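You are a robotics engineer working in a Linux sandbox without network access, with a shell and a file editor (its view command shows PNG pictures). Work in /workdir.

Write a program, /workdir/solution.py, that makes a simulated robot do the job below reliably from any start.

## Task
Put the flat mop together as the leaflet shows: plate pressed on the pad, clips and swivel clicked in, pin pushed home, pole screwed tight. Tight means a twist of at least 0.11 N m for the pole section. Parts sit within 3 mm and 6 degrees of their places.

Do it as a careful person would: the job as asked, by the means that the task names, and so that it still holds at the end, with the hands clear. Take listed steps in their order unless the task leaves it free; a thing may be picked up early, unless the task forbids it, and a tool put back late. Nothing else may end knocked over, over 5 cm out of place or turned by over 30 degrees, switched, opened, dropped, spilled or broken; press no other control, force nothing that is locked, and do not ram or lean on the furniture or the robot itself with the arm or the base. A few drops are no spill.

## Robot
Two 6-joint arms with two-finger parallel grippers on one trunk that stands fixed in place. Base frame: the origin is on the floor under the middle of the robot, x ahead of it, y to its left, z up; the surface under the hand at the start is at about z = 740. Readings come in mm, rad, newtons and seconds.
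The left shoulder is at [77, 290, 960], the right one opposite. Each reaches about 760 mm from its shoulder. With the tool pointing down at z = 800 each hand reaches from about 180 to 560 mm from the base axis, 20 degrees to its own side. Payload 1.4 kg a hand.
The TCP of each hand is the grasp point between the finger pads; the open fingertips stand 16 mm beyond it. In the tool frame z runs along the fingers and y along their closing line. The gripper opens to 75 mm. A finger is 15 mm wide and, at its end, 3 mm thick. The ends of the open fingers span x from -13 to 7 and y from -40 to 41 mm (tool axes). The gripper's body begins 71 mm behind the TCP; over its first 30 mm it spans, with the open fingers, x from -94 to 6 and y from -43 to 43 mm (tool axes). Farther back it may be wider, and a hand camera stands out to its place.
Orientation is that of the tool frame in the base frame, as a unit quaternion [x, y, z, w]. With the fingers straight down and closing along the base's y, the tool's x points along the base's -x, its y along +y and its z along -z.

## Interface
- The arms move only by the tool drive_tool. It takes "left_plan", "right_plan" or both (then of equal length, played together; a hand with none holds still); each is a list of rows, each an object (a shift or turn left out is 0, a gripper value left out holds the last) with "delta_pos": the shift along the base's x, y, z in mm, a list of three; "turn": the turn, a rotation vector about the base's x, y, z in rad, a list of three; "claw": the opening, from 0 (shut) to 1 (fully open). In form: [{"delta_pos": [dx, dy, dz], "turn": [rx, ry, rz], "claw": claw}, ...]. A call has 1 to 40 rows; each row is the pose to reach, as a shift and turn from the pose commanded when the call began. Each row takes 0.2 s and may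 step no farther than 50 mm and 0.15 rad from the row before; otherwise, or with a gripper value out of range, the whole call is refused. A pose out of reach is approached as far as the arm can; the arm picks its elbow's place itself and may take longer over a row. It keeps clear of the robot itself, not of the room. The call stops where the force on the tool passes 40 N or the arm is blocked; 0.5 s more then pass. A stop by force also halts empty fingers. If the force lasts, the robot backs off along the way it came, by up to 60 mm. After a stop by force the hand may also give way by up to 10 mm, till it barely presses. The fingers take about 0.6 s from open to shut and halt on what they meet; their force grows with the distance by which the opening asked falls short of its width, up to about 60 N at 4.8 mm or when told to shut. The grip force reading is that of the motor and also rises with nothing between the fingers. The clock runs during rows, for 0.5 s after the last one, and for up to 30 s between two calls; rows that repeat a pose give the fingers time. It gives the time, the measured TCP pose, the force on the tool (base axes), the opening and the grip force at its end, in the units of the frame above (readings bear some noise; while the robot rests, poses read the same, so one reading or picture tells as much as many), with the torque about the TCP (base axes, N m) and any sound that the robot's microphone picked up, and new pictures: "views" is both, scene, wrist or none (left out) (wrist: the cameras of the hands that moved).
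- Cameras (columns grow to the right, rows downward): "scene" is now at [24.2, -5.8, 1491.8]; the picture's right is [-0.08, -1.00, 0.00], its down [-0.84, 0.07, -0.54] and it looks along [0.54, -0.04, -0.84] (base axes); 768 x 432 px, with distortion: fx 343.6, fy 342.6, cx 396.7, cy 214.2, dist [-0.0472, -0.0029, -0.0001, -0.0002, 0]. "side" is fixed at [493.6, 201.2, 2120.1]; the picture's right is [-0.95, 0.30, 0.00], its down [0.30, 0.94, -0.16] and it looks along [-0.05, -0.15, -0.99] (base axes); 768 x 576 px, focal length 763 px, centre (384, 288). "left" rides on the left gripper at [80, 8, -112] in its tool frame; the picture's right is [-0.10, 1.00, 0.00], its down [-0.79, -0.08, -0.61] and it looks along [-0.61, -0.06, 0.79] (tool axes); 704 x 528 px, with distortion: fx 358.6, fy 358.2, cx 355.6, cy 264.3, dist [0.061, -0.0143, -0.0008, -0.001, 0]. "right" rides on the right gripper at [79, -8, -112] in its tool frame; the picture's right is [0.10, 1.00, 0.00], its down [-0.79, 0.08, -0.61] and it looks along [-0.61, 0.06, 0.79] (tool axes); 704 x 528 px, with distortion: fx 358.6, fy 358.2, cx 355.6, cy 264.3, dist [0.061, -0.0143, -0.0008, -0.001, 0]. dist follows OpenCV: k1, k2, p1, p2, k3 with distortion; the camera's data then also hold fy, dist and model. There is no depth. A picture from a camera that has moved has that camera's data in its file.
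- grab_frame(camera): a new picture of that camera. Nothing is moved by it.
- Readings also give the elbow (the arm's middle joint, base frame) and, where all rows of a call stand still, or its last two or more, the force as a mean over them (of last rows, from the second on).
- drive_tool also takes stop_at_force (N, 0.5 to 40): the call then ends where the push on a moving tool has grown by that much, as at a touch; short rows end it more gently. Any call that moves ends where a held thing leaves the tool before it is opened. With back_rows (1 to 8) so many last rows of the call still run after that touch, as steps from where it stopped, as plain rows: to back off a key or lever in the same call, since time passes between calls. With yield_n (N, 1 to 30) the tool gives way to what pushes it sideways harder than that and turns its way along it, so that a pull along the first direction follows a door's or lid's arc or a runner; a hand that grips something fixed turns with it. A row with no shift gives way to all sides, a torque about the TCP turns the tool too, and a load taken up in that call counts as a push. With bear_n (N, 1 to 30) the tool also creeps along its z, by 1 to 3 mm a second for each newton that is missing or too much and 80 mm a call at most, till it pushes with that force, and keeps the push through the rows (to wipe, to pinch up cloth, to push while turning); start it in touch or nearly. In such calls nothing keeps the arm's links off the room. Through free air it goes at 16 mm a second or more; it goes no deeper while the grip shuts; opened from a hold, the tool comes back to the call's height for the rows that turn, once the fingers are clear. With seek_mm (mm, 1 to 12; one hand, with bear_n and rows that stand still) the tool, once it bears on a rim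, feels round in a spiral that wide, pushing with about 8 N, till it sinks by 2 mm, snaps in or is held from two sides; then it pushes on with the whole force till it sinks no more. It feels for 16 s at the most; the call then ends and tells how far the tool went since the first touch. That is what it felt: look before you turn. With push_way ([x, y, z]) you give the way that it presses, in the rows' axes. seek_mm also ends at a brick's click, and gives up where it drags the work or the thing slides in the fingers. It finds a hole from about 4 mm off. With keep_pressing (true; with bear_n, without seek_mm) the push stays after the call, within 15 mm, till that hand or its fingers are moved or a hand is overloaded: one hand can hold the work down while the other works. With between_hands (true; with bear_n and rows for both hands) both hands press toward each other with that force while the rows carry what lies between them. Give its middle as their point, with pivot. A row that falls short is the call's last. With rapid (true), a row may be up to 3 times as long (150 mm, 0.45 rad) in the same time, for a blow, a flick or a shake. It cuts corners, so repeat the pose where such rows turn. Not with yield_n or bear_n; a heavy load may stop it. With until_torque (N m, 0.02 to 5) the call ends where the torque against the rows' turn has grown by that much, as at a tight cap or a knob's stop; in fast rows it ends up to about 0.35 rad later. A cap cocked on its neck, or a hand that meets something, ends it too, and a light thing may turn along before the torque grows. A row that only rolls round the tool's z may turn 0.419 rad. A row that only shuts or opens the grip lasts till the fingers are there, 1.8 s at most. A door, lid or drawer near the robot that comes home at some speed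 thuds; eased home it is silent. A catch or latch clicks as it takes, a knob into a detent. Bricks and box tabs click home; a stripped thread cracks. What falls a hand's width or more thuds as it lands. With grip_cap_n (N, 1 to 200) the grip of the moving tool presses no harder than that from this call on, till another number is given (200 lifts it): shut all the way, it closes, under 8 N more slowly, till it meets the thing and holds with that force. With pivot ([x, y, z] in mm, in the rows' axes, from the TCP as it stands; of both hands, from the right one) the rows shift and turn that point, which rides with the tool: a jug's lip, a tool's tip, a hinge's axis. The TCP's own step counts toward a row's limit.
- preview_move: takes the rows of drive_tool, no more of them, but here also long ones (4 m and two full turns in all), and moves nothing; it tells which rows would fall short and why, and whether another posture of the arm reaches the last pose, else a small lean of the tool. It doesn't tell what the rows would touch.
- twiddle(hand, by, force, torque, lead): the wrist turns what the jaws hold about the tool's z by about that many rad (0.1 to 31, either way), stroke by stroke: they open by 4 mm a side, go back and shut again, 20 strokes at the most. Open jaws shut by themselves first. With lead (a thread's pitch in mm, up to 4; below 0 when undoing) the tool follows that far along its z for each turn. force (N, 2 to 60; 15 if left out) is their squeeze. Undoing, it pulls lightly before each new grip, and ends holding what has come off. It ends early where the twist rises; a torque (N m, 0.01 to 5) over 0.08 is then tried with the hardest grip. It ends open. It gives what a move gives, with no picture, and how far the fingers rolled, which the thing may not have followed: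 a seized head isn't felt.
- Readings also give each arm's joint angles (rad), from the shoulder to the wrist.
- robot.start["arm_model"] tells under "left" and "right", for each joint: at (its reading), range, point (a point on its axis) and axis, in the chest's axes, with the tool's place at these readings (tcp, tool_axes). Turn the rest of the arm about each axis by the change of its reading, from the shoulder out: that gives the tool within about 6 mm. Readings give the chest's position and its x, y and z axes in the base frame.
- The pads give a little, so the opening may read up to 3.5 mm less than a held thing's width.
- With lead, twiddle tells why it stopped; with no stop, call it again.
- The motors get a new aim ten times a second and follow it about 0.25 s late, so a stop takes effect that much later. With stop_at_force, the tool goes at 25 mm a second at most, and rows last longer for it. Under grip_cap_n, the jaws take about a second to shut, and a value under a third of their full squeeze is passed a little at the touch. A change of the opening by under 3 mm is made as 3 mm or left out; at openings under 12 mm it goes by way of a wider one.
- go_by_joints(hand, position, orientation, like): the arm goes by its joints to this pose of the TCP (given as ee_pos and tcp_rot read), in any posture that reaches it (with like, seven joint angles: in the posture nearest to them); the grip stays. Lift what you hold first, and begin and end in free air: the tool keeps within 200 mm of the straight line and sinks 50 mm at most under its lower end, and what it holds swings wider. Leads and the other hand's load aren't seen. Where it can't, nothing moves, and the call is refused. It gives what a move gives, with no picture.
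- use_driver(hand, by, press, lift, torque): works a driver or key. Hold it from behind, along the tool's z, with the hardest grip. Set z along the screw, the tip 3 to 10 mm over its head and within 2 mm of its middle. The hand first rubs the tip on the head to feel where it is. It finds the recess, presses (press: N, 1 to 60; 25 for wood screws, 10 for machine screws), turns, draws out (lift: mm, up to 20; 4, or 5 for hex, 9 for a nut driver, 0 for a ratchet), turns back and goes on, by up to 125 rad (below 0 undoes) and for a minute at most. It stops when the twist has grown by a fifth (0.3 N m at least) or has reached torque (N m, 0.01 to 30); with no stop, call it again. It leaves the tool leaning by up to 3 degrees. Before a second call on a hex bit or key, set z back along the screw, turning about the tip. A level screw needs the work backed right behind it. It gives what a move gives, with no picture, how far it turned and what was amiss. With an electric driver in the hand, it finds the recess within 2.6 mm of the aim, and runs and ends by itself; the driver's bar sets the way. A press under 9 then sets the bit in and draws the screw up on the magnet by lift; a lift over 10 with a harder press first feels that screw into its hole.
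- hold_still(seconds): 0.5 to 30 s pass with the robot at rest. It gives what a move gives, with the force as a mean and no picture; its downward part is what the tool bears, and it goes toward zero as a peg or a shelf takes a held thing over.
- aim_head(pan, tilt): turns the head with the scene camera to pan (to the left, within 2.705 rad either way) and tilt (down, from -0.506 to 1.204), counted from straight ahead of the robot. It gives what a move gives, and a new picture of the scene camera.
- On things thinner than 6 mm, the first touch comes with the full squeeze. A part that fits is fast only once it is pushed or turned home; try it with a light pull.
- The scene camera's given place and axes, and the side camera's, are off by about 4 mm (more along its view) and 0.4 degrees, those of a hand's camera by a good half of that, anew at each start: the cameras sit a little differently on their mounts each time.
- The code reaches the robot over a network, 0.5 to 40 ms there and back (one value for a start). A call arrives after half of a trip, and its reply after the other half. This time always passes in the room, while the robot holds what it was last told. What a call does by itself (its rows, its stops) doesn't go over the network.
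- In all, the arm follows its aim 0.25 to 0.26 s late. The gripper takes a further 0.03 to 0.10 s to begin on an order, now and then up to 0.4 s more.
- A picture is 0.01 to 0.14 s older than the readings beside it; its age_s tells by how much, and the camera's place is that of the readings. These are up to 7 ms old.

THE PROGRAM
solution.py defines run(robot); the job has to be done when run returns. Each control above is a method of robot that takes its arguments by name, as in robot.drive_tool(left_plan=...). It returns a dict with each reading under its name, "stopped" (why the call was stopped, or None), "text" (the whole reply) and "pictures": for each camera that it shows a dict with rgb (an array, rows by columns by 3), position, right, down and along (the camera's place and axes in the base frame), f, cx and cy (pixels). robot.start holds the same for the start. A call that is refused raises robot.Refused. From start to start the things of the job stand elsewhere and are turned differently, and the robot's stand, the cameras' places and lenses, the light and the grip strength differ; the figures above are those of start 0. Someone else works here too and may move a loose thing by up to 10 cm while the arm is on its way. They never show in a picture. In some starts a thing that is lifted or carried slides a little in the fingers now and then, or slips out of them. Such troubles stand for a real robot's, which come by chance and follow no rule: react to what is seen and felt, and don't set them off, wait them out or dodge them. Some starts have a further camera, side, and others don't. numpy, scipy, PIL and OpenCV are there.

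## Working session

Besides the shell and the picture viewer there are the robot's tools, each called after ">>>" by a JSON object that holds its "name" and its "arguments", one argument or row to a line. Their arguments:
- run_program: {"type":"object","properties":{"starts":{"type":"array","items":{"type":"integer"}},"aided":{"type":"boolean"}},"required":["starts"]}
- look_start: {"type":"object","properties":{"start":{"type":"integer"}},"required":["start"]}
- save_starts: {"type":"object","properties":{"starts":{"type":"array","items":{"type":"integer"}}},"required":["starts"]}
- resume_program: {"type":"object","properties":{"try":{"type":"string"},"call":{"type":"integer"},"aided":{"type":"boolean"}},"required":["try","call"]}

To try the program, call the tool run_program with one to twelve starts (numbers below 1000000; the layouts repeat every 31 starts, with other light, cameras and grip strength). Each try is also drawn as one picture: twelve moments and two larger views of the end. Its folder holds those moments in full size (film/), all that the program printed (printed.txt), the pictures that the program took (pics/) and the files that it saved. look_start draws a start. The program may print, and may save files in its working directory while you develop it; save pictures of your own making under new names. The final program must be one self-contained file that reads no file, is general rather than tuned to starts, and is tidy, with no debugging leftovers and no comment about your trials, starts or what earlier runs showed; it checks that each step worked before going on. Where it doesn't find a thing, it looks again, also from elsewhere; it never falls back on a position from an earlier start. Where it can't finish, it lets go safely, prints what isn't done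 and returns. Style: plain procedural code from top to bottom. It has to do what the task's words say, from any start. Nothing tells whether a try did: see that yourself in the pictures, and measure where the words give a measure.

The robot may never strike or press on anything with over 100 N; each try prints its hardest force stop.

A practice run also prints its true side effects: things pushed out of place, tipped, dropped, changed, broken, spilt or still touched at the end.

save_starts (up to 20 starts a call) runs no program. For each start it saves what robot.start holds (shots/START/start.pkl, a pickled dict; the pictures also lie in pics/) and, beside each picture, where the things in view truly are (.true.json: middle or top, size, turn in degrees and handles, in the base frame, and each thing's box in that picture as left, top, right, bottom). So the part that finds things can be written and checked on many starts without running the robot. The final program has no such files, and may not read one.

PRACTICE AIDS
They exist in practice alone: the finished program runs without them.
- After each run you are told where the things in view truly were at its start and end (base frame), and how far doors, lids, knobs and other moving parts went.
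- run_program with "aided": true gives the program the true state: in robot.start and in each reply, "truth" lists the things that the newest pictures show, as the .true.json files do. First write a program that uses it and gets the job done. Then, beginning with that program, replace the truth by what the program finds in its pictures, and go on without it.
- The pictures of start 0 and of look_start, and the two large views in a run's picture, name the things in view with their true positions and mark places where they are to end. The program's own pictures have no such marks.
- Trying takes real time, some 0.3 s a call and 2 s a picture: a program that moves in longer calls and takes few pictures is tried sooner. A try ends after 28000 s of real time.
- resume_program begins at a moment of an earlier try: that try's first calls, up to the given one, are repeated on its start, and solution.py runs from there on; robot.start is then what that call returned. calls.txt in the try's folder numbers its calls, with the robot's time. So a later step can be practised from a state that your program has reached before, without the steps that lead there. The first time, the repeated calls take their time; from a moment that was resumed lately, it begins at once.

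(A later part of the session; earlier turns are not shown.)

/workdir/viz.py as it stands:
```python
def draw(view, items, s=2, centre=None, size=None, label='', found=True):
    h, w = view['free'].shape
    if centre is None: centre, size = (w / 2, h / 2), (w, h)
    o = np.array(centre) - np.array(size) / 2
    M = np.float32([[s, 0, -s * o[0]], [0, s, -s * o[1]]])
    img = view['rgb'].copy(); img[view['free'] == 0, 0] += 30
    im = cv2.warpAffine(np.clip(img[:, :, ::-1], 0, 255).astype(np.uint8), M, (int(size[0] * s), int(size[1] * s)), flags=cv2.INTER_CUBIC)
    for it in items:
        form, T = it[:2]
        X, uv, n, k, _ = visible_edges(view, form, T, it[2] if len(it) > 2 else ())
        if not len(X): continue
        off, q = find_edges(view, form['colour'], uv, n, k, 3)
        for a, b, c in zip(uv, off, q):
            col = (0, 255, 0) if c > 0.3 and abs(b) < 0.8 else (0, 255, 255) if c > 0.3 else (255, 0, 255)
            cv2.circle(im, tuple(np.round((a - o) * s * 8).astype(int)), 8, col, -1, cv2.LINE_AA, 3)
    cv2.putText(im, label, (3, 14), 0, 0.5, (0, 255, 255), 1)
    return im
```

```bash
cd /workdir && cat src/b_parts.py
```

```text
# The parts (mm). Upright parts have their origin in the middle of their foot; the pin has it where its
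# shaft, which points along y, leaves the head.
PAD_TOP, PLATE_TOP, BOSS_TOP, SLOT_AT, HOLE_AT, STUB = 9.0, 11.0, 24.0, 135.0, 39.0, 26.0
FORMS = {
    "pad": shape("white", box((-175, -57.5, 0), (175, 57.5, PAD_TOP), gap=8), rim((0, 0, PAD_TOP), 165, 47.5, False, 3, BORDER)),
    "plate": shape("teal", box((-165, -47.5, 0), (165, 47.5, PLATE_TOP), 0.5, 8, gap=4),
                   ([], [block((-24.3, -20.3, PLATE_TOP), (24.3, 20.3, BOSS_TOP))]),
                   rim((SLOT_AT, 0, PLATE_TOP), 7.5, 22.4, True), rim((-SLOT_AT, 0, PLATE_TOP), 7.5, 22.4, True),
                   rim((0, 0, BOSS_TOP), 17.4, 13.4, True), rim((0, 0, BOSS_TOP), 24.3, 20.3, False)),
    "clip": shape("grey", box((-13, -31, 7.7), (13, 31, 22), 3), box((-7, -22, 0), (7, 22, 9), 0.5)),
    "fork": shape("grey", box((-17, -13, 0), (17, 13, 24), 1.5), box((-17, 6.5, 24), (17, 13, 51), 1),
                  box((-17, -13, 24), (17, -6.5, 51), 1), ring((0, 13, HOLE_AT), EY, 4.3, RIM, 16),
                  ring((0, -13, HOLE_AT), -EY, 4.3, RIM, 16)),
    "socket": shape("teal", box((-13, -6, 0), (13, 6, 28), 0.5), cone(28, 40, 7, 14.5), ring((0, 0, 84), UP, 9.2, RIM, 24),
                    cylinder((0, 0, 40), (0, 0, 84), 14.5, (0, 1), 0.8), ring((0, 6, 14), EY, 4.2, RIM, 16),
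                    ring((0, -6, 14), -EY, 4.2, RIM, 16)),
    "pin": shape("red", box((-7.8, -20.8, -7.8), (7.8, 0, 7.8), 2.5), cylinder((0, 0, 0), (0, 29.5, 0), 3.85, (0, 0)),
                 ring((0, 32, 0), EY, 2.7, OUTLINE, 16, 0.8), ([], [block((-1.6, 29, -1.6), (1.6, 31.7, 1.6))])),
    "pole": shape("teal", cylinder((0, 0, 226), (0, 0, 266), 14), cylinder((0, 0, 0), (0, 0, STUB), 8.8, (1, 0), 2),
                  cylinder((0, 0, STUB), (0, 0, 52), 13.4, (1, 0)), cone(52, 58, 13.4, 11.3),
                  bare=cylinder((0, 0, 58), (0, 0, 226), 10.8)[1]),
    "holder": shape("wood", box((-75, -40, 0), (75, 40, 36), 1, gap=5)),
    "leaflet": shape("paper", (edge((-205, -92, 0), (205, -92, 0), -EY, -UP, 0, OUTLINE, 10),
                               [hull([(x, y, z) for x in (-210, 210) for y, z in ((-92, 0), (-85, 0), (60, 262), (64, 258))])]),
                     bare=[hull([(x, y, z) for x in (-205, 205) for y, z in ((-85, 0), (97, 0), (64, 258))])]),
}

# The ways in which each thing can rest, as turns from upright, the likeliest first.
QUARTER = math.pi / 2
RESTS = {"clip": [np.eye(3), spin(1, 1.03), spin(1, QUARTER), spin(1, math.pi)], "socket": [np.eye(3), spin(0, QUARTER), spin(1, QUARTER)],
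         "fork": [spin(0, QUARTER), np.eye(3), spin(1, QUARTER), spin(0, math.pi)], "pole": [np.eye(3), spin(0, QUARTER)],
         "pin": [np.eye(3), spin(0, -0.17), spin(0, QUARTER)]}


def kind_of(name):
    return name.rstrip("12")


def form_of(name):
    return FORMS[kind_of(name)]


def corners_of(name):
    return np.vstack([s["points"] for s in form_of(name)["solids"]])


def middle_of(name):
    corners = corners_of(name)
    return (corners.min(0) + corners.max(0)) / 2


def twins(name, T):
    """The poses in which a thing looks just as it does in this one."""
    turns = spin(1, np.arange(4) * QUARTER) if name == "pin" else spin(2, np.arange(0, 2 * math.pi, math.pi / (18 if name == "pole" else 1)))
    return T @ pose(turns)


def nearest_twin(name, T, like):
    return max(twins(name, T), key=lambda U: np.trace(U[:3, :3].T @ like[:3, :3]))


def rests_of(name):
    return RESTS.get(kind_of(name), [np.eye(3)])


def rest_like(name, T):
    """The way of resting that is nearest to this pose; the pose's own turn if the thing leans on something."""
    match, R = max((((twins(name, T)[:, 2, :3] @ R[2]).max(), R) for R in rests_of(name)), key=lambda m: m[0])
    return R if match > 0.98 else T[:3, :3]


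def foot_of(name, R):
    """How far a thing turned like this reaches below its origin."""
    form = form_of(name)
    outline = form["kind"] == OUTLINE
    return max(-(corners_of(name) @ R[2]).min(), (form["radius"] - form["core"] @ R[2])[outline].max())


def finger_edges(hand):
    """The outline of the open fingers as the hand's own camera sees it, in the tool frame."""
    edges, to_camera, s0 = [], unit((1, 0, -1)), -SIDE[hand]
    lines = [((6.15, s0 * -23.5, -63.8), (6.15, s0 * -8.5, -63.8), UP, 14), ((6.15, s0 * -2, -66), (6.15, s0 * -2, -72), s0 * EY, 6)]
    for s in (-1, 1):
        tip, neck, root = (6.54, s * 40.24, 14.66), (6.54, s * 44.98, -12.14), (6.54, s * 58.43, -44.43)
        a, b, c, d = ((x, s * 37.5, z) for x, z in ((6.54, 14.66), (-4.48, 14.66), (-16.63, 1.3), (-36.91, -30)))
        lines += [(tip, neck, s * EY, 12), (neck, root, s * EY, 20), (a, b, -s * EY, 5), (b, c, -s * EY, 10),
                  (c, d, -s * EY, 14), ((6.54, s * 38, 14.66), (6.54, s * 39.74, 14.66), UP, 3)]
    for a, b, out, count in lines:
        a, b = np.array(a), np.array(b)
        edges += [np.r_[a + (b - a) * k, unit(b - a), to_camera, out, 0, RIM] for k in np.linspace(0.12, 0.88, count)]
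    return shape("dark", (edges, []))


def gripper_pieces(hand, opening):
    """The corners of the convex pieces of a gripper, in the tool frame."""
    sections = ((15, -4.6, 2.8), (1.3, -16.7, 5.2), (-12, -25.5, 7.5), (-47, -48, 22.5), (-57, -55, 25), (-72, -64, 25))
    pieces, h, s0 = [], opening / 2, -SIDE[hand]
    for s in (-1, 1):
        for part in (sections[:3], sections[2:]):
            pieces.append([(x, s * (h + y), z) for z, far, thick in part for x in (6.6, far) for y in (0, thick)])
    for xs, ys, zs in (((-12, 6.3), (-s0 * (h + 25), s0 * (36 - h)), (-76, -63.5)), ((-94, -10), (-47, 47), (-101, -64)),
                       ((-20, 3), (-47, 47), (-101, -75))):
        pieces.append([(x, y, z) for x in xs for y in ys for z in zs])
    return [np.array(p, float) for p in pieces]
```

```bash
cd /workdir && cat src/c_plan.py | sed -n 1,130p
```

```text
# ---------------------------------------------------------------- clearance and routes

SHELF = block((-90, -430, 795), (160, 430, 862))
FIXTURES = [SHELF, block((-40, -40, 860), (40, 40, 1500)), block((900, -900, 0), (1100, 900, 2000))]
CRUISE, POLE_SLIDE = 812.0, 50.0


def hand_balls(hand, opening):
    """Balls (x, y, z, radius) that cover a gripper, in the tool frame. The first 40 are its fingers."""
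    rows = ((13.7, 1.6, (-3, 1, 5)), (6, 2.2, (-10, -3, 4.4)), (-4, 3.2, (-17, -10, -3, 3.4)), (-17, 5.5, (-23, -15, -7, 1)),
            (-35, 9, (-31, -17, -2.5)), (-54, 12.5, (-41, -23, -6)))
    balls = [(x, s * (opening / 2 + r), z, r) for s in (-1, 1) for z, r, xs in rows for x in xs]
    wide = max(47, opening / 2 + 25)
    balls += [(x, y * (wide - 14), z, 19) for x in (-80, -56, -32, -8) for y in (-1, -0.33, 0.33, 1) for z in (-78, -90)]
    balls += [(x, s * (wide - 4), -68, 7) for x in (-90, 2) for s in (-1, 1)]
    balls += [(-44, 0, z, 38) for z in (-115, -140, -166)]
    balls += [(87, 8 * SIDE[hand], -120, 28)] + [(x, 6 * SIDE[hand], -128, 14) for x in (58, 34, 10)]
    return np.array(balls, float)


def load_balls(name, grip):
    """Balls that cover a held part, in the tool frame; the pole may slide down till its cap meets the fingers."""
    points = form_of(name)["core"]
    points = points[np.unique(np.round(points / 10), axis=0, return_index=True)[1]]
    radius = {"pole": 14, "socket": 9}.get(name, 2)
    if name == "pole":
        points = samples((0, 0, 6 - np.clip(220 - apply(inv(grip), 7 * UP)[2], 0, POLE_SLIDE)), (0, 0, 260), 12)
    elif name == "plate":
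        drop = PAD_TOP if "pad" in S["seat"] else 0
        points = np.array([(x, y, 2 - drop) for x in np.linspace(-173, 173, 15) for y in np.linspace(-56, 56, 5)])
    return np.column_stack([apply(grip, points), np.full(len(points), radius)])


def arm_balls(hand, q, local):
    """The balls of a gripper and of its arm's links for an array of joint readings."""
    c = calibration(hand)
    shoulder, elbow, pitch, wrist, T, root, motor = chain(hand, q + joint_error(q, c))
    links = [motor, (motor + pitch) / 2, (pitch + wrist) / 2] + [pitch + (root - pitch) * k for k in np.linspace(0, 1, 7)]
    links += [elbow + (shoulder - elbow) * k for k in np.linspace(0, 1, 7)]
    centres = np.concatenate([local[:, :3] @ T[:, :3, :3].transpose(0, 2, 1) + T[:, None, :3, 3], np.stack(links, 1)], 1)
    return apply(base_error(hand, c), centres), np.r_[local[:, 3], 42, 42, 44, 50, [36] * 5, 42, 52, [36] * 5, 45]


def obstacles(skip=()):
    found = [(s["planes"], s["points"]) for s in FIXTURES]
    for name, T in S["at"].items():
        if name not in skip and not ("plate" in skip and name in S["seat"]):
            for s in form_of(name)["solids"]:
                N = s["planes"][:, :3] @ T[:3, :3].T
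                found.append((np.column_stack([N, s["planes"][:, 3] - N @ T[:3, 3]]), apply(T, s["points"])))
    return found


def gaps(centres, radii, things, near=45.0):
    """The least distance between each set of balls and some convex things, up to `near`."""
    least = np.full(len(centres), near)
    low, high = (centres - radii[:, None]).min(1) - near, (centres + radii[:, None]).max(1) + near
    for planes, points in things:
        close = np.flatnonzero((low < points.max(0)).all(1) & (high > points.min(0)).all(1))
        if len(close):
            d = (centres[close].astype(np.float32) @ planes[:, :3].T.astype(np.float32) + planes[:, 3].astype(np.float32)).max(2)
            least[close] = np.minimum(least[close], (d - radii).min(1))
    return least


def ball_gaps(a, radii_a, b, radii_b):
    d2 = (a * a).sum(-1)[..., None] + (b * b).sum(-1)[..., None, :] - 2 * a @ np.swapaxes(b, -1, -2)
    return (np.sqrt(np.maximum(d2, 0)) - radii_a[:, None] - radii_b).min((-1, -2))


def arm_gaps(hand, centres, radii, theirs):
    """How much room to spare an arm's balls have to the other arm in one posture."""
    other, least = OTHER[hand], np.full(len(centres), 200.0)
    balls, their_radii = arm_balls(other, theirs[None], hand_balls(other, S["opening"][other])[np.r_[0:40:3, 40:83]])
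    close = np.flatnonzero(ball_gaps(centres[:, 76:83], radii[76:83], balls[0], their_radii) < 330)
    least[close] = ball_gaps(centres[close], radii, balls[0], their_radii) - 34
    return least


def clearance(hand, q, opening, load=None, skip=(), floor=TABLE, alone=False):
    """How far an arm and its load stay from everything else, for an array of joint readings."""
    q = np.atleast_2d(q)
    local = hand_balls(hand, opening)
    count = len(local)
    if load is not None:
        local, skip = np.vstack([local, load_balls(*load)]), (*skip, load[0])
    centres, radii = arm_balls(hand, q, local)
    least = np.minimum(gaps(centres[:, :-5], radii[:-5], obstacles(skip)), (centres[..., 2] - radii).min(1) - floor)
    T = chain(hand, q)[4]
    unbent = local[:count, :3] @ T[:, :3, :3].transpose(0, 2, 1) + T[:, None, :3, 3]
    least = np.minimum(least, gaps(unbent, radii[:count] + 10, [(SHELF["planes"], SHELF["points"])]))
    column = arm_base(hand) + calibration(hand)[:3] - np.outer((0, 40, 80), UP)
    own = np.concatenate([centres[:, -5:], np.broadcast_to(column, (len(q), 3, 3))], 1)
    least = np.minimum(least, ball_gaps(centres[:, :len(local)], radii[:len(local)], own, np.r_[radii[-5:], 45, 45, 45]))
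    return least if alone else np.minimum(least, arm_gaps(hand, centres, radii, S["q"][OTHER[hand]]))


def between(a, b, step=0.03):
    return np.linspace(a, b, max(2, math.ceil(np.abs((b - a) * (1, 1, 1, 0.7, 0.6, 0.5)).max() / step) + 1))


def straight(hand, A, B, step=8.0):
    """The joint readings along a straight line of the tool, or None."""
    d = twist(B, A)
    n = math.ceil(max(1, np.linalg.norm(d[:3]) / step, np.linalg.norm(d[3:]) / 0.05))
    q, ok = joints_for(hand, np.array([nudged(A, d * k / n) for k in range(n + 1)]), 0.0)
    return q if ok.all() and np.abs(np.diff(q, axis=0)).max() < 0.3 else None


def link(hand, a, b):
    """From one posture to another; a hand with a load keeps to a straight line if it can."""
    q = between(a, b)
    if S["load"][hand] and len(q) > 2:
        T = tool_at(hand, q)
        line, ok = joints_for(hand, pose(T[:, :3, :3], np.linspace(T[0, :3, 3], T[-1, :3, 3], len(q))), 0.0)
        if ok[1:-1].all() and np.abs(np.diff(line, axis=0)).max() < 0.12:
            return np.vstack([a, line[1:-1], b])
    return q


def detour(hand, a, b, spread):
    """A random posture round the way from a to b; with a load, one at about the height of its ends."""
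    rng, share = S["rng"], S["rng"].random()
    q = np.clip(a + (b - a) * share + rng.normal(0, 0.25 + 0.6 * spread, (40, 6)), Q_LOW + 0.1, Q_HIGH - 0.1)
    q[:, 2] = np.maximum(q[:, 2], 0.6)
    if not S["load"][hand]:
        return q[0]
    A, B = tool_at(hand, np.array([a, b]))[:, :3, 3]
```

```bash
cd /workdir && cat pin.py; python3 pin.py 20 | head -70; cat res.py; cat src/x_log.py
```

```text
import re,glob,sys
for d in sorted(glob.glob('runs/0[234]*_start*')):
    if int(d[5:8])<int(sys.argv[1]): continue
    rows=[];last=None
    for l in open(d+'/printed.txt',errors='ignore'):
        m=re.search(r'\] seat pin ([\d.]+) [\d.]+ \[\s*(\S+)\s+(\S+)\s+(\S+).*<plate \[(.*?)\] (\S+) .*<pin \[(.*?)\] (\S+) (\S+)>',l)
        if m:
            import numpy as np
            p=np.array(eval(m[5]));q=np.array(eval(m[7])); last=(np.linalg.norm((p-q)[:2])-7.5,m[9],p,float(m[6]),float(m[8]))
        m=re.search(r'\] press (\d+) \[(.*?)\] \[(.*?)\]',l)
        if m and last:
            a=np.array(m[2].split(),float);b=np.array(m[3].split(),float)
            rows.append(f"{m[1]}:{np.linalg.norm(a[:2]):.0f}N/{last[0]:.0f}(t{last[1]},m{np.linalg.norm(last[2]-p0):.0f})")
        m=re.search(r'\] insert pin',l)
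        if m and last: p0=last[2]; rows.append(f'| in {last[0]:.0f}')
        m=re.search(r'\] hold (\S+) (\S+) (\S+) (\S+)',l)
        if m: rows.append(f'[hold {float(m[1]):.0f} a={float(m[4]):.0f}]')
        m=re.search(r'\] cap (\d+) (\S+)',l)
        if m and len(rows)<26: rows.append(f'c{m[1]}:{m[2]}')
    if rows: print(d[5:],' '.join(rows[:26]))
021_start7 [hold 1 a=25]
023_start7 [hold 1 a=25]
024_start7 [hold 1 a=25]
026_start0 [hold 15 a=49]
026_start12 [hold 21 a=56] c10:58.4 c15:57.0 c20:53.2 c25:47.5 c32:47.3 c40:47.3
026_start13 [hold 18 a=61]
026_start7 [hold 18 a=65] c10:67.6 c15:66.7 c20:58.0 c25:56.8 c32:56.8 c40:56.8
035_start12 [hold 18 a=57] | in 30 4:3N/30(t0,m0) 6:6N/30(t0,m0) 8:7N/28(t0,m0) 10:9N/28(t0,m1) 12:10N/24(t0,m1) 14:11N/15(t0,m1) c14:58.0 c22:49.1 c30:47.2 c42:47.0
035_start13 [hold 15 a=46] | in 30 4:4N/30(t0,m0) 6:5N/29(t0,m0) 8:7N/28(t0,m0) 10:8N/24(t1,m0) 12:8N/17(t1,m0) c14:61.0 c22:51.5 c30:47.2 c42:47.0
035_start7 [hold 14 a=67] | in 30 4:4N/30(t1,m0) 6:7N/30(t1,m0) 8:7N/29(t1,m0) 10:11N/29(t1,m0) 12:12N/28(t1,m0) 14:11N/22(t1,m0) 16:11N/16(t1,m9) c14:60.6 c22:56.8 c30:56.5 c42:47.3 c14:47.6 c22:47.6 c30:47.3 c42:47.3
036_start1 [hold 16 a=63] | in 30 4:5N/30(t0,m0) 6:6N/30(t0,m0) 8:9N/30(t1,m0) 10:9N/30(t1,m0) 12:12N/28(t1,m0) 14:13N/27(t1,m0) 16:14N/28(t1,m1) 18:12N/26(t1,m10) 20:14N/21(t2,m11) c14:66.4 c22:62.8 c30:55.6 c42:47.2
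036_start11 [hold 15 a=66] | in 31 4:3N/29(t0,m0) 6:6N/29(t0,m0) 8:7N/26(t0,m0) 10:6N/18(t1,m0) 12:8N/11(t1,m0) c14:47.6 c22:47.6 c30:47.6 c42:47.2
037_start0 [hold 14 a=66] | in 30 4:3N/30(t9,m0) 6:7N/30(t9,m0) 8:9N/30(t8,m0) 10:10N/30(t8,m0) 12:13N/30(t8,m0) 14:12N/24(t8,m0) 16:14N/24(t8,m1) 18:14N/24(t8,m6) 20:14N/24(t8,m13) c14:70.7 c22:59.5 c30:56.9 c42:56.6 c14:56.8 c22:53.9 c30:47.5 c42:47.3
037_start2 [hold 16 a=57] | in 30 4:5N/29(t0,m0) 6:6N/28(t0,m0) 8:6N/27(t0,m0) 10:6N/20(t1,m0) 12:6N/10(t1,m0) c14:47.6 c22:47.4 c30:47.2 c42:47.2
037_start3 [hold 12 a=93] | in 30 4:3N/30(t1,m0) 6:5N/29(t1,m0) 8:6N/29(t1,m7) 10:9N/29(t1,m11) 12:10N/28(t1,m13) 14:10N/27(t1,m21) 16:11N/26(t0,m37) c14:25.7 c22:25.4 c30:25.4 c42:25.4 c14:72.1 c22:71.8 c30:71.3 c42:70.2 c14:71.0 c22:70.2 c30:69.9 c42:65.9 c14:66.2 c22:65.1 c30:64.5 c42:64.0 c14:64.0
037_start5 [hold 14 a=74] | in 31 4:3N/30(t0,m0) 6:5N/30(t0,m0) 8:7N/30(t0,m0) 10:11N/30(t0,m0) 12:11N/29(t0,m0) 14:13N/28(t0,m0) 16:13N/24(t0,m0) 18:11N/18(t1,m12)
037_start8 [hold 14 a=89] | in 30 4:5N/30(t0,m1) 6:7N/30(t0,m1) 8:8N/30(t0,m1) 10:10N/28(t0,m1) 12:11N/28(t2,m2) 14:12N/25(t2,m10) 16:8N/25(t1,m35) | in 28
import sys,pickle,glob,base64,zlib,subprocess
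run,start,call,main=sys.argv[1:5]
L=pickle.load(open(glob.glob(f'/workdir/runs/{int(run):03d}_start{start}')[0]+'/log.pkl','rb'))
off=L[0].get('offset',0)
st=L[int(call)-off+1]['S']
subprocess.run(['./b.sh',main])
s=open('solution.py').read()
open('solution.py','w').write(s+f'\nSTATE = {base64.b64encode(zlib.compress(pickle.dumps(st)))!r}\nOFFSET = {call}\n')


# ---- development logging
import pickle
LOG = []
np.set_printoptions(precision=2, suppress=True, linewidth=170)


class Spy:
    def __init__(self, robot):
        self.robot = robot; self.start = robot.start; self.Refused = robot.Refused
        self.keep('start', {}, robot.start); LOG[0]['offset'] = globals().get('OFFSET', 0)

    def keep(self, name, kw, r):
        e = {k: v for k, v in r.items() if k not in ('pictures', 'text')}
        e['pictures'] = {c: dict(p, rgb=cv2.imencode('.jpg', p['rgb'][:, :, ::-1], [cv2.IMWRITE_JPEG_QUALITY, 97, cv2.IMWRITE_JPEG_SAMPLING_FACTOR, cv2.IMWRITE_JPEG_SAMPLING_FACTOR_444])[1]) for c, p in r.get('pictures', {}).items()}
        e['call'] = name; e['kw'] = kw
        e['S'] = pickle.loads(pickle.dumps({k: v for k, v in S.items() if k not in ('robot', 'views', 'overview')}))
        LOG.append(e)

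    def __getattr__(self, name):
        def f(**kw):
            _DOG['in_call'] = True
            try: r = getattr(self.robot, name)(**kw)
            finally: _DOG.update(in_call=False, t=time.time())
            self.keep(name, kw, r)
            extra = {k: v for k, v in r.items() if k not in self.start and k not in ('stopped', 'text', 'taken', 'pictures', 'truth') and 'allow a turn' not in k and 'mean force' not in k and 'stops so far' not in k and 'stopped in' not in k and 'is in reach' not in k}
            if extra or r.get('stopped'): note('REPLY', name, r.get('stopped'), extra)
            return r
        return f


np.set_printoptions(legacy='1.25')


def note(*a):
    t = [e['time'] for e in LOG if 'time' in e]
    print(f'[{len(LOG) - 1 + LOG[0]["offset"]} t={t[-1]:.0f}]', *a, flush=True)


def finish():
    print(' ' * 2600)
    _DOG['done'] = True
    print('real time', round(time.time() - _DOG['t0']), 'cpu', round(time.process_time()), 'calls', len(LOG), 'pictures', sum(len(e['pictures']) for e in LOG))
    pickle.dump(LOG, open('log.pkl', 'wb'))


def truth_things(r):
    names = {'mop pad': 'pad', 'mop plate': 'plate', 'pole socket': 'socket', 'hinge pin': 'pin', 'end clip': 'clip', 'swivel fork': 'fork', 'pole section': 'pole', 'mop parts holder': 'holder', 'mop leaflet': 'leaflet'}
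    out = {}
    for t in r['truth']:
        n = names[t['name']]; R = spin(2, math.radians(t['yaw']))
        mid = {'pin': (0, 5.5, 0)}.get(n, (0, 0, t['size'][2] / 2))
        if n == 'fork' and t['tilt'] > 45: R = R @ spin(0, math.pi / 2)
        if n == 'clip': n += '2' if 'clip1' in out else '1'
        out[n] = pose(R, np.array(t['centre']) - R @ mid)
    return out


def truly(*names):
    r = [e for e in LOG if e.get('truth')]
    return ' '.join(f"<{t['name'].split()[-1]} {t['centre']} {t['yaw']} {t['tilt']}>" for t in r[-1]['truth'] if any(n in t['name'] for n in names)) if r else ''


def D(d):
    return np.asarray(d) * (1, 1, 1, 57.3, 57.3, 57.3)


def resume_state(robot):
    import base64, zlib
    S.clear(); S.update(pickle.loads(zlib.decompress(base64.b64decode(STATE)))); S.setdefault('upset', set()); S['robot'] = robot; take_readings(robot.start)
```

```bash
cd /workdir && cat src/h_grasp.py src/i_handle.py
```

```text
# ---------------------------------------------------------------- choosing grasps
# A pinch is a point of a part for the fingertips, a closing line, the width there, and its cost for the
# last move and for carrying. A grasp is a pinch with the tool turned somehow about the closing line.

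ROUND = [spin(2, a) @ EX for a in np.arange(0, math.pi - 0.01, math.pi / 12)]
PINCHES = {
    "plate": [((0, 0, z), axis, width, cost, cost) for z, cost in ((21, 0), (22.5, 0.3), (24, 0.7)) for axis, width in ((EX, 48.6), (EY, 40.6))],
    "clip": [((0, 0, z), axis, width, cost + more, cost + more) for z, cost in ((18, 0), (19.5, 0.3), (21, 0.7), (14, 0.2), (11, 0.5))
             for axis, width, more in ((EX, 26, 0), (EY, 62, 0.8))],
    "fork": [((0, 0, 35), EY, 26, 0, 0), ((0, 0, 24), EX, 34, 0.6, 0.6), ((0, 0, 17), EX, 34, 9, 0.1)]
    + [((0, y, z), EX, 34, 9, 0.3) for y in (-4, 4) for z in (15, 20)],
    "socket": [((0, 0, z), axis, 29, cost + 2.5 * axis[1] ** 2, cost) for z, cost in ((57, 0), (68, 0.4)) for axis in ROUND],
    "pin": [((0, -12, 0) + side * lift, np.cross(EY, side), 16, cost, cost) for side in (UP, -UP, EX, -EX)
            for lift, cost in ((1, 0.4), (2.5, 0), (4.5, 0.5))],
    "pole": [((0, 0, 170), axis, 21.6, 0, 0) for axis in ROUND],
}
IDEAL_TILT = {"plate": 0.1, "clip": 0.0, "fork": 0.1, "socket": 0.5, "pin": 0.6, "pole": 1.08}
STANDOFF, SPARE, RELAY = 45.0, 22.0, 1.5
BENCH = pose(spin(2, 1.22), (405, 20, TABLE + PAD_TOP))


def grasp_table(kind):
    rows = [(pose(frame(np.cross(axis, (0, 0, 1) if abs(axis[2]) < 0.5 else EY), s * np.asarray(axis)) @ spin(1, a), point)
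             @ pose(None, (0, 0, -7)), width, last, carry)
            for point, axis, width, last, carry in PINCHES[kind] for s in (1, -1)
            for a in np.radians(np.arange(0, 360, 10 if kind in ("socket", "pole") else 5))]
    rows = [row for row in rows if kind != "pole" or abs(row[0][2, 2]) < 0.55]
    return dict(zip(("T", "width", "last", "carry"), map(np.array, zip(*rows))))


GRASPS = {kind: grasp_table(kind) for kind in PINCHES}


def open_for(width):
    return min(75.0, width + SPARE)


def floor_under(name, place):
    """The table's height as the cameras have it round a part: no higher than the part's lowest point."""
    return max(TABLE - 5, min(TABLE, place[2, 3] - foot_of(name, place[:3, :3])))


def grasp_costs(hand, name, place, among, depth=None):
    """What it costs to have these grasps on a part at this place (inf where they can't be had or left).

    With a depth, the place is a seat that the part is pushed into from so far.
    """
    table, cost = GRASPS[kind_of(name)], np.full(len(GRASPS[kind_of(name)]["T"]), np.inf)
    way = way_in(name, place) if depth else -UP
    index = np.flatnonzero(among)
    T = place @ table["T"][index]
    index, T = index[T[:, 2, 2] < 0.1], T[T[:, 2, 2] < 0.1]
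    q, ok = joints_for(hand, T, 0.07)
    index, T, q = index[ok], T[ok], q[ok]
    back, ok = joints_for(hand, shifted(T, -STANDOFF * T[:, :3, 2]), 0.02)
    ok &= joints_for(hand, shifted(T, -(depth or STANDOFF) * way), 0.02)[1]
    before, floor = dict(S["at"]), floor_under(name, place)
    put(name, place)
    for width in np.unique(table["width"][index[ok]]):
        some = np.flatnonzero(ok & (table["width"][index] == width))
        for postures, opening, skip in ((q, open_for(width), ()), (q, width, (name,)), ((2 * q + back) / 3, open_for(width), ()),
                                        (back, open_for(width), ())):
            if len(some):
                some = some[clearance(hand, postures[some], opening, None, skip, floor, OTHER[hand] not in S["busy"]) > 1.0]
        margin = np.minimum(q[some] - Q_LOW, Q_HIGH - q[some])
        cost[index[some]] = 2 * np.exp(-margin / 0.15).sum(1) + 12 * np.maximum(0, 1.2 - q[some, 2]) ** 2 + 0.1 * np.abs(q[some, 5])
        if depth and name not in ("socket", "pole"):
            cost[index[some]] += 1.2 * np.maximum(0, softness(hand, q[some], way) - 3.2)
        if depth and name == "pole":
            cost[index[some]] += np.maximum(0, 2.1 - stroke_of(hand, T[some], place[:3, 3])) * 4
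    S["at"] = before
    return cost


def orbit(T, point, angles):
    """Tool poses turned clockwise, as seen from above, about the upright line through a point."""
    return pose(None, point) @ pose(spin(2, -np.asarray(angles))) @ pose(None, -point) @ T[..., None, :, :]


def stroke_of(hand, T, point):
    """How far the tool can go clockwise round a point from these poses."""
    return 0.1 * np.cumprod(joints_for(hand, orbit(T, point, np.arange(0.1, 3.0, 0.1)), 0.1)[1], -1).sum(-1)


def way_in(name, place):
    return place[:3, 1] if name == "pin" else -UP


def tool_tilts(name, place):
    return np.arccos(np.clip(-(place @ GRASPS[kind_of(name)]["T"])[:, 2, 2], -1, 1))


def goal_costs(name, goals, depth):
    """For each hand and grasp: what the rest of the way costs, and the place to go to next."""
    table, onward = GRASPS[kind_of(name)], {}
    for hand in HANDS:
        costs = np.array([grasp_costs(hand, name, goal, table["last"] < 5, depth) + table["last"]
                          + 3 * np.abs(tool_tilts(name, goal) - IDEAL_TILT[kind_of(name)]) for goal in goals])
        onward[hand] = costs.min(0), np.array(goals)[costs.argmin(0)]
    return onward


def free_spots(name, count=7):
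    """Places on the table, well apart from each other, where a part may be set down for a while."""
    grid = np.array([(x, y, TABLE + 12) for x in range(230, 560, 20) for y in range(-480, 481, 20)], float)
    things = obstacles((name,))[1:]
    room = gaps(grid[:, None], np.zeros(1), things, 130.0)
    cost = 3 * np.maximum(0, 1 - room / 110) + np.abs(grid[:, 0] - 350) / 200 + np.abs(np.abs(grid[:, 1]) - 230) / 400
    cost += 4 * np.maximum(0, 1 - table_margin(grid) / 140) + S["rng"].uniform(0, 0.2, len(grid))
    cost[(room < 45) | (table_margin(grid) < 45) | kept_free(grid)] = np.inf
    spots = []
    for _ in range(count):
        if np.isfinite(cost.min()):
            spots.append((grid[cost.argmin()], cost.min()))
            cost[np.linalg.norm(grid - spots[-1][0], axis=1) < 110] = np.inf
    return spots


def mop_room_cost(places, skip):
    """How tight it would be for the plate at these places (inf where there is no room)."""
    grid = np.array([(x, y, 3) for x in np.linspace(-170, 170, 12) for y in (-52, 0, 52)])
    points = grid @ places[:, :3, :3].transpose(0, 2, 1) + places[:, None, :3, 3]
    room, margin = gaps(points, np.full(len(grid), 6.0), obstacles(skip), 70.0), table_margin(points).min(1)
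    return np.where((room > 12) & (margin > 0), 6 * (1 - room / 70) ** 2 + 20 * np.maximum(0, 1 - margin / 25), np.inf)


def kept_free(points):
    """Which points lie where the mop is to be put together."""
    return (np.abs(apply(inv(BENCH), points)[:, :2]) < (215, 100)).all(1)


def handling_costs(hand, name, place, among):
    return grasp_costs(hand, name, place, among) + np.maximum(0, tool_tilts(name, place) - 0.5) * (name != "pole")


def by_relay(name, onward, rests, wanted):
    """The costs of the wanted grasps if the part is set down on a free spot and taken anew for the way onward."""
    carry = GRASPS[kind_of(name)]["carry"]
    result = {hand: (np.full(len(carry), np.inf), np.tile(np.eye(4), (len(carry), 1, 1))) for hand in HANDS}
    turns = [spin(2, yaw) @ R for R in rests for yaw in np.arange(0, 2 * math.pi, math.pi / (2 if name == "socket" and R[2, 2] > 0.9 else 6))]
    for point, spot_cost in free_spots(name):
        for place in (resting(name, R, point) for R in turns):
            then = min((cost + carry + handling_costs(hand, name, place, cost < cost.min() + 3)).min()
                       for hand, (cost, _) in onward.items()) if onward else 0.0
            for hand in HANDS:
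                cost, places = result[hand]
                least = then + 0.5 * spot_cost + RELAY
                total = least + handling_costs(hand, name, place, wanted[hand] & (least < cost))
                places[total < cost] = place
                np.minimum(cost, total, out=cost)
    return result


def cheapest(here, onward):
    return min((((here[hand] + cost).min(), hand, (here[hand] + cost).argmin(), places[(here[hand] + cost).argmin()])
                for hand, (cost, places) in onward.items()), key=lambda choice: choice[0])


def pick_costs(name):
    carry = GRASPS[kind_of(name)]["carry"]
    here = {hand: handling_costs(hand, name, S["at"][name], np.isfinite(carry)) + carry for hand in HANDS}
    least = min(cost.min() for cost in here.values())
    return here, {hand: cost < least + 5 for hand, cost in here.items()}


def plan(name, goals, depth=STANDOFF):
    """How to take a part next: (hand, grasp, where to, whether that is its goal)."""
    (here, good), at_goal = pick_costs(name), goal_costs(name, goals, depth)
    ideal = min(cost.min() for cost, _ in at_goal.values())
    if not np.isfinite(ideal):
        raise Trouble(f"the place of the {kind_of(name)} is out of reach")
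    direct = best = cheapest(here, at_goal)
    standing, lying = [spin(0, QUARTER * (name == "pole"))], [R for R in rests_of(name) if abs(R[2, 2]) < 0.1 and name != "pin"]
    if best[0] > ideal + min(cost.min() for cost in here.values()) + RELAY + 1 and name != "plate":
        best = min(best, cheapest(here, by_relay(name, at_goal, standing, good)), key=lambda choice: choice[0])
        if best[0] > ideal + 12:
            once = by_relay(name, at_goal, standing, dict.fromkeys(HANDS, np.ones(len(here["left"]), bool)))
            onward = {hand: (np.minimum(at_goal[hand][0], once[hand][0]), None) for hand in HANDS}
            best = min(best, cheapest(here, by_relay(name, onward, lying or standing, good)), key=lambda choice: choice[0])
    if not np.isfinite(best[0]):
        raise Trouble(f"the {kind_of(name)} can't be taken as it lies")
    return *best[1:], best is direct


# ---------------------------------------------------------------- taking, carrying and setting down


def about(offset, prior):
    """A belief about a point at this offset from a thing's origin, as a belief about the thing."""
    lever = np.eye(6)
    lever[:3, 3:] = -skew(offset)
    return lever.T @ prior @ lever


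def grip_prior(hand, name):
    """How surely a held thing sits where it is thought to: it turns about the fingertips."""
    return about((apply(tool(hand), 7 * UP) - S["at"][name][:3, 3]) * (name != "plate"),
                 belief((1.5, 0.7, 1.5), (3, 3, 3) if name in ("socket", "pole") else (1.2, 3, 1.2), tool(hand)[:3, :3]))


def held_body(hand):
    name = S["load"][hand][0]
    return body(mop_pieces() if name == "plate" else [(form_of(name), np.eye(4))], S["at"][name], grip_prior(hand, name))


def note_grip(hand, T):
    S["load"][hand] = (S["load"][hand][0], inv(tool(hand)) @ T)
    put(S["load"][hand][0], T)


def holds(hand):
    return -5 < S["opening"][hand] - S["width"][hand] < 2.5


def check_grip(hand):
    if not holds(hand):
        raise Trouble(f"the {hand} hand doesn't hold the {kind_of(S['load'][hand][0])}")


def check_load(hand):
    """See how a part sits in the fingers. Of the pole, the hand's own camera sees only the bare tube."""
    check_grip(hand)
    name, held = S["load"][hand][0], held_body(hand)
    if name == "pole":
        return
    views, others = [hand_view(hand)], surroundings(name, *(S["seat"] if name == "plate" else ()))
    result = fit(views, [held], others, (14, 10, 7, 5, 3, 2, 2))[0]
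    for _ in range(8):
        if result["score"] < 0.55:
            start = nudged(held["T"], S["rng"].multivariate_normal(np.zeros(6), 8 * np.linalg.inv(held["prior"])))
            again = fit(views, [dict(held, prior=held["prior"] / 16, start=start)], others, (20, 14, 10, 7, 5, 3, 2, 2))[0]
            result = again if again["score"] > result["score"] + 0.08 else result
    note('load', name, round(result['score'], 2), round(result['count']), D(twist(inv(tool(hand)) @ result['T'], S['load'][hand][1])))
    if result["score"] < 0.3:
        raise Trouble(f"the {kind_of(name)} doesn't sit well in the fingers")
    note_grip(hand, result["T"])


def approach(hand, name, G, opening):
    """Bring the open fingers to a pose on a thing, looking at it on the way. Tells whether it lay as it had seemed to."""
    T, bias = S["at"][name] @ G, np.zeros(6)
    travel(hand, posture(hand, shifted(T, -STANDOFF * T[:3, 2])), opening)
    for standoff in (0.0,) if name == "pole" else (16.0, 0.0):
        result = spot(hand_view(hand), name)
        d = twist(result["T"] @ G, T) if result else np.full(6, np.inf)
        if np.linalg.norm(d[:3]) > 14 or np.linalg.norm(d[3:]) > 0.2:
            S["seen"].discard(name)
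            slide(hand, shifted(T, -STANDOFF * T[:3, 2]))
            return False
        put(name, result["T"])
        T = result["T"] @ G
        lowest = apply(T, [(x, y * (opening - SPARE) / 2, 15) for x in (-4.6, 6.6) for y in (-1, 1)])[:, 2].min()
        T = shifted(T, UP * max(0, floor_under(name, result["T"]) + 2.5 - lowest))
        bias += come_in(hand, shifted(T, -standoff * T[:3, 2]), T[:3, 2], 0, bias) / (1.3 if standoff else 2.0)
    if miss(hand, T) > 2.0:
        come_in(hand, T, T[:3, 2], 0, bias)
    note('at grasp', D(twist(tool(hand), T)))
    return True


def take(hand, name, grasp):
    """Pick a part up. Tells whether it lay as it had seemed to."""
    G, width = (GRASPS[kind_of(name)][key][grasp] for key in ("T", "width"))
    if not approach(hand, name, G, open_for(width)):
        return False
    set_grip(hand, 0.0)
    grip = inv(tool(hand)) @ S["at"][name]
    grip[1, 3] -= (grip @ G)[1, 3]
    S["load"][hand], S["width"][hand] = (name, grip), width
    S["seen"].discard(name)
    check_grip(hand)
    slide(hand, shifted(tool(hand), UP * (36 + POLE_SLIDE if name == "pole" else 22)), free=False)
    check_load(hand)
    return True


def tool_for(hand, place):
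    return place @ inv(S["load"][hand][1])


def carry(hand, place):
    """Bring the held part to a place in the air, and see whether it still sits in the fingers as it did."""
    for _ in range(2):
        travel(hand, posture(hand, tool_for(hand, place)))
        check_load(hand)
        if miss(hand, tool_for(hand, place)) < 10:
            break


def let_go(hand):
    """Open the fingers without dragging the part and back the hand off."""
    load, S["load"][hand] = S["load"][hand], None
    if load and load[0] == "plate":
        settle_mop(5, 2)
    set_grip(hand, min(75.0, S["opening"][hand] + 18))
    T = tool(hand)
    slide(hand, shifted(T, -STANDOFF * T[:3, 2]))


def settle_mop(mm=3.0, degrees=0.7):
    put("plate", level(S["at"]["plate"], plate_height()))
    plate_may_have_moved(mm, degrees)


def set_down(hand, place):
    name = S["load"][hand][0]
    carry(hand, shifted(place, 22 * UP))
    come_in(hand, tool_for(hand, place), -UP, 3.0)
    note('set down', name, D(twist(S['at'][name], place)))
    let_go(hand)
    put(name, resting(name, place[:3, :3], apply(S["at"][name], middle_of(name))) if name != "plate" else S["at"][name])
    S["seen"].add(name)
    if not spot(hand_view(hand), name):
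        S["upset"].add(name)
        S["seen"].discard(name)


def fetch(name, goals, depth=STANDOFF):
    """Take a part so that it can go to one of its goals, setting it down to take it anew if need be."""
    for _ in range(8):
        if name not in S["seen"]:
            inspect(name)
        hand, grasp, place, last = plan(name, goals(), depth)
        note('plan', name, hand, 'final' if last else 'relay', GRASPS[kind_of(name)]['width'][grasp], 'tilts', np.degrees([tool_tilts(name, S['at'][name])[grasp], tool_tilts(name, place)[grasp]]), place[:3, 3])
        if take(hand, name, grasp):
            if last:
                return hand, place
            set_down(hand, place)
    raise Trouble(f"no good grasp on the {kind_of(name)}")


def move_aside(name):
    inspect(name)
    here, good = pick_costs(name)
    cost, hand, grasp, place = cheapest(here, by_relay(name, {}, [np.eye(3)], good))
    if not np.isfinite(cost):
        cost, hand, grasp, place = cheapest(here, by_relay(name, {}, rests_of(name), good))
    if not np.isfinite(cost) or not take(hand, name, grasp):
        raise Trouble(f"the {kind_of(name)} can't be moved aside")
    set_down(hand, place)


def put_away(hand):
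    """Lay down what a hand holds at a free place: the pole on its side, other things turned as they are."""
    name, T = S["load"][hand][0], S["at"][S["load"][hand][0]]
    R = T[:3, :3] if name != "plate" else spin(2, heading(T))
    if name == "pole":
        up = unit(np.cross(T[:3, 2], tool(hand)[:3, 1]))
        R = frame(-up * np.sign(up @ tool(hand)[:3, 2]), T[:3, 2]).T @ R
    if name == "plate":
        places = np.array([pose(spin(2, a) @ R, (x, y, plate_height())) for x in range(240, 600, 20) for y in range(-300, 301, 30) for a in (-0.3, 0, 0.3)])
        cost = mop_room_cost(places, ("plate",)) + np.linalg.norm(places[:, :3, 3] - T[:3, 3], axis=1) / 100
        places = places[np.argsort(cost)[:np.isfinite(cost).sum()]]
    else:
        places = [resting(name, spin(2, a) @ R, point) for point, _ in free_spots(name) for a in sorted(np.arange(-3, 3.2, 0.4), key=abs)]
    for place in places:
        q, ok = joints_for(hand, tool_for(hand, shifted(place, np.outer((2, 30), UP))), 0.1)
        if (ok.all() and clearance(hand, q, open_for(S["width"][hand]), skip=(name,), alone=True).min() > 0
                and clearance(hand, q, 0.0, S["load"][hand], floor=TABLE - 30, alone=True).min() > 8
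                and table_margin(apply(place, corners_of(name))).min() > (40 if name == "pole" else 0)):
            travel(hand, q[1])
            break
    else:
        place = resting(name, T[:3, :3], apply(T, middle_of(name)))
    slide(hand, tool_for(hand, place), 4.0, free=False)
    let_go(hand)


def back_off(hand):
    """Get a hand out of the work after a trouble; what it has lost or can't use is left to be found anew."""
    if parked(hand):
        return
    press((hand, tool(hand), 0 * UP), ramp=8)
    if S["load"][hand]:
        name = S["load"][hand][0]
        S["upset"].add(name)
        if holds(hand):
            slide(hand, shifted(tool(hand), 32 * UP), free=False)
            put_away(hand)
        S["load"][hand] = None
        if name == "plate":
            settle_mop(30, 10)
        else:
            put(name, resting(name, rest_like(name, S["at"][name]), apply(S["at"][name], middle_of(name))))
    set_grip(hand, min(75.0, S["opening"][hand] + 18 * (S["opening"][hand] > 3)), grip_cap_n=200)
    T = tool(hand)
    for way in (-T[:3, 2], UP):
        if straight(hand, T, shifted(T, 40 * way)) is not None:
            return slide(hand, shifted(T, 40 * way), free=False)
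```

```bash
cd /workdir && grep -n "def bearable" -B12 -A12 src/*.py | head -60; sed -n 283,312p src/j_steps.py; cat dev.py | head -30
```

```text
src/a_kin.py-192-    return q, ok & (q > Q_LOW + margin).all(-1) & (q < Q_HIGH - margin).all(-1) & (q[..., 2] > 0.45)
src/a_kin.py-193-
src/a_kin.py-194-
src/a_kin.py-195-def tip_slopes(hand, q):
src/a_kin.py-196-    return (chain(hand, q[:, None] + 1e-4 * np.eye(6))[4][..., :3, 3] - chain(hand, q[:, None])[4][..., :3, 3]) / 1e-4
src/a_kin.py-197-
src/a_kin.py-198-
src/a_kin.py-199-def softness(hand, q, way):
src/a_kin.py-200-    """How many mm the tool gives along a way for each newton, for an array of joint readings."""
src/a_kin.py-201-    return ((tip_slopes(hand, q) @ way) ** 2 / STIFFNESS).sum(1) / 1000
src/a_kin.py-202-
src/a_kin.py-203-
src/a_kin.py:204:def bearable(hand, q, force):
src/a_kin.py-205-    """The share of a force that the arm can bring in these postures before its command leads too far."""
src/a_kin.py-206-    A, B = chain(hand, q)[4], chain(hand, q + tip_slopes(hand, q) @ force / STIFFNESS / 1000)[4]
src/a_kin.py-207-    turn = np.arccos(np.clip((np.einsum("nij,nij->n", A[:, :3, :3], B[:, :3, :3]) - 1) / 2, -1, 1))
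src/a_kin.py-208-    return 1 / np.maximum(1, np.maximum(np.linalg.norm(A[:, :3, 3] - B[:, :3, 3], axis=1) / MOST_LEAD[0], turn / MOST_LEAD[1]))
src/a_kin.py-209-
src/a_kin.py-210-
src/a_kin.py-211-def jacobian(hand, q):
src/a_kin.py-212-    T = tool_at(hand, q)
src/a_kin.py-213-    return np.array([twist(U, T) for U in tool_at(hand, q + 1e-5 * np.eye(6))]).T / 1e-5
def move_to_bench():
    """Set the mop down where both hands can work on it."""
    hand = holder_of("plate")
    if hand is None:
        inspect("plate")
        if plate_lies_flat() and bench_cost(S["at"]["plate"][None])[0] < 4:
            return
        hand, _ = fetch("plate", lambda: twins("plate", BENCH))
    places = np.array([pose(spin(2, a + half) @ BENCH[:3, :3], BENCH[:3, 3] + (x, y, 0)) for x in range(-75, 121, 15)
                       for y in range(-140, 101, 20) for a in (-0.3, -0.15, 0, 0.15, 0.3, 0.45) for half in (0, math.pi)])
    cost = bench_cost(places) + 0.2 * np.abs(wrap(np.arctan2(places[:, 1, 0], places[:, 0, 0]) - heading(S["at"]["plate"])))
    T = tool_for(hand, places)
    for poses in (T, shifted(T, 25 * UP), shifted(T, -STANDOFF * T[:, :3, 2])):
        cost[~joints_for(hand, poses, 0.07)[1]] = np.inf
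    note('bench', places[cost.argmin()][:3, 3], np.degrees(heading(places[cost.argmin()])), cost.min())
    set_down(hand, places[cost.argmin()] if np.isfinite(cost.min()) else level(S["at"]["plate"], plate_height()))


def clicked():
    heard = re.findall("snap|click|pop", " ".join(S["sounds"]))
    return bool(heard) and heard[-1] != "pop"


def click_in(name):
    """Push a clip or the fork into its seat, harder and harder and at last rocking it, till it clicks."""
    taken = [seat[:3, 3] for seat in S["seat"].values()]
    hand, seat = bring(name, [T for T in SEATS[kind_of(name)] if all(np.linalg.norm(T[:3, 3] - p) > 1 for p in taken)])
    S["sounds"].clear()
    insert(hand, seat, S["at"]["plate"] @ seat)
    dismiss(hand)
import sys,pickle,glob
for f in ('a_kin','b_shapes','b_parts','c_plan','d_vision','e_robot','f_see','g_find','h_grasp','x_dog','x_log'):
    exec(open(f'/workdir/src/{f}.py').read())
from lg import pic,crop
from mont import mont
exec(open('/workdir/viz.py').read())
def load(run,start=None):
    d=glob.glob(f'/workdir/runs/{int(run):03d}_start{"*" if start is None else start}')[0]
    return pickle.load(open(d+'/log.pkl','rb'))
def restore(e):
    S.clear(); S.update(pickle.loads(pickle.dumps(e['S']))); take_readings(e)
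def view_of(L,i,cam=None):
    e=L[i]; restore(e); cam=cam or list(e['pictures'])[0]
    v=make_view(pic(e,cam))
    if cam!='scene': v=dict(v,T=tool(cam)@S['mount'][cam],hand=cam)
    hide_robot(v,cam); v=balance(v,cam)
    return dict(v,reach=5) if cam=='scene' else v
def note(*a): print(*a)
def rectify(v,T,z,x0,x1,y0,y1,s=4,grid=10):
    xs,ys=np.meshgrid(np.arange(x0,x1,1/s),np.arange(y1,y0,-1/s))
    uv=project(v,apply(T,np.column_stack([xs.ravel(),ys.ravel(),np.full(xs.size,z)]))).reshape(*xs.shape,2).astype(np.float32)
    im=np.clip(cv2.remap(v['rgb'],uv,None,cv2.INTER_CUBIC)[:,:,::-1]*1.2,0,255).astype(np.uint8).copy()
    for x in np.arange(math.ceil(x0/grid)*grid,x1,grid):
        for y in np.arange(math.ceil(y0/grid)*grid,y1,grid): cv2.circle(im,(round((x-x0)*s),round((y1-y)*s)),1,(0,0,255),-1)
    return im
def show(L,i,names,s=2,size=(230,200),label=None,after=True):
    v=view_of(L,i); at=L[i+1]['S']['at'] if after and i+1<len(L) else S['at']
    c=project(v,apply(at[names[0]],middle_of(names[0]))[None])[0]
    c=np.clip(c,np.array(size)/2,np.array(v['free'].shape[::-1])-np.array(size)/2)
    return draw(v,[(form_of(n),at[n]) for n in names],s,c,size,label or str(i))
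```

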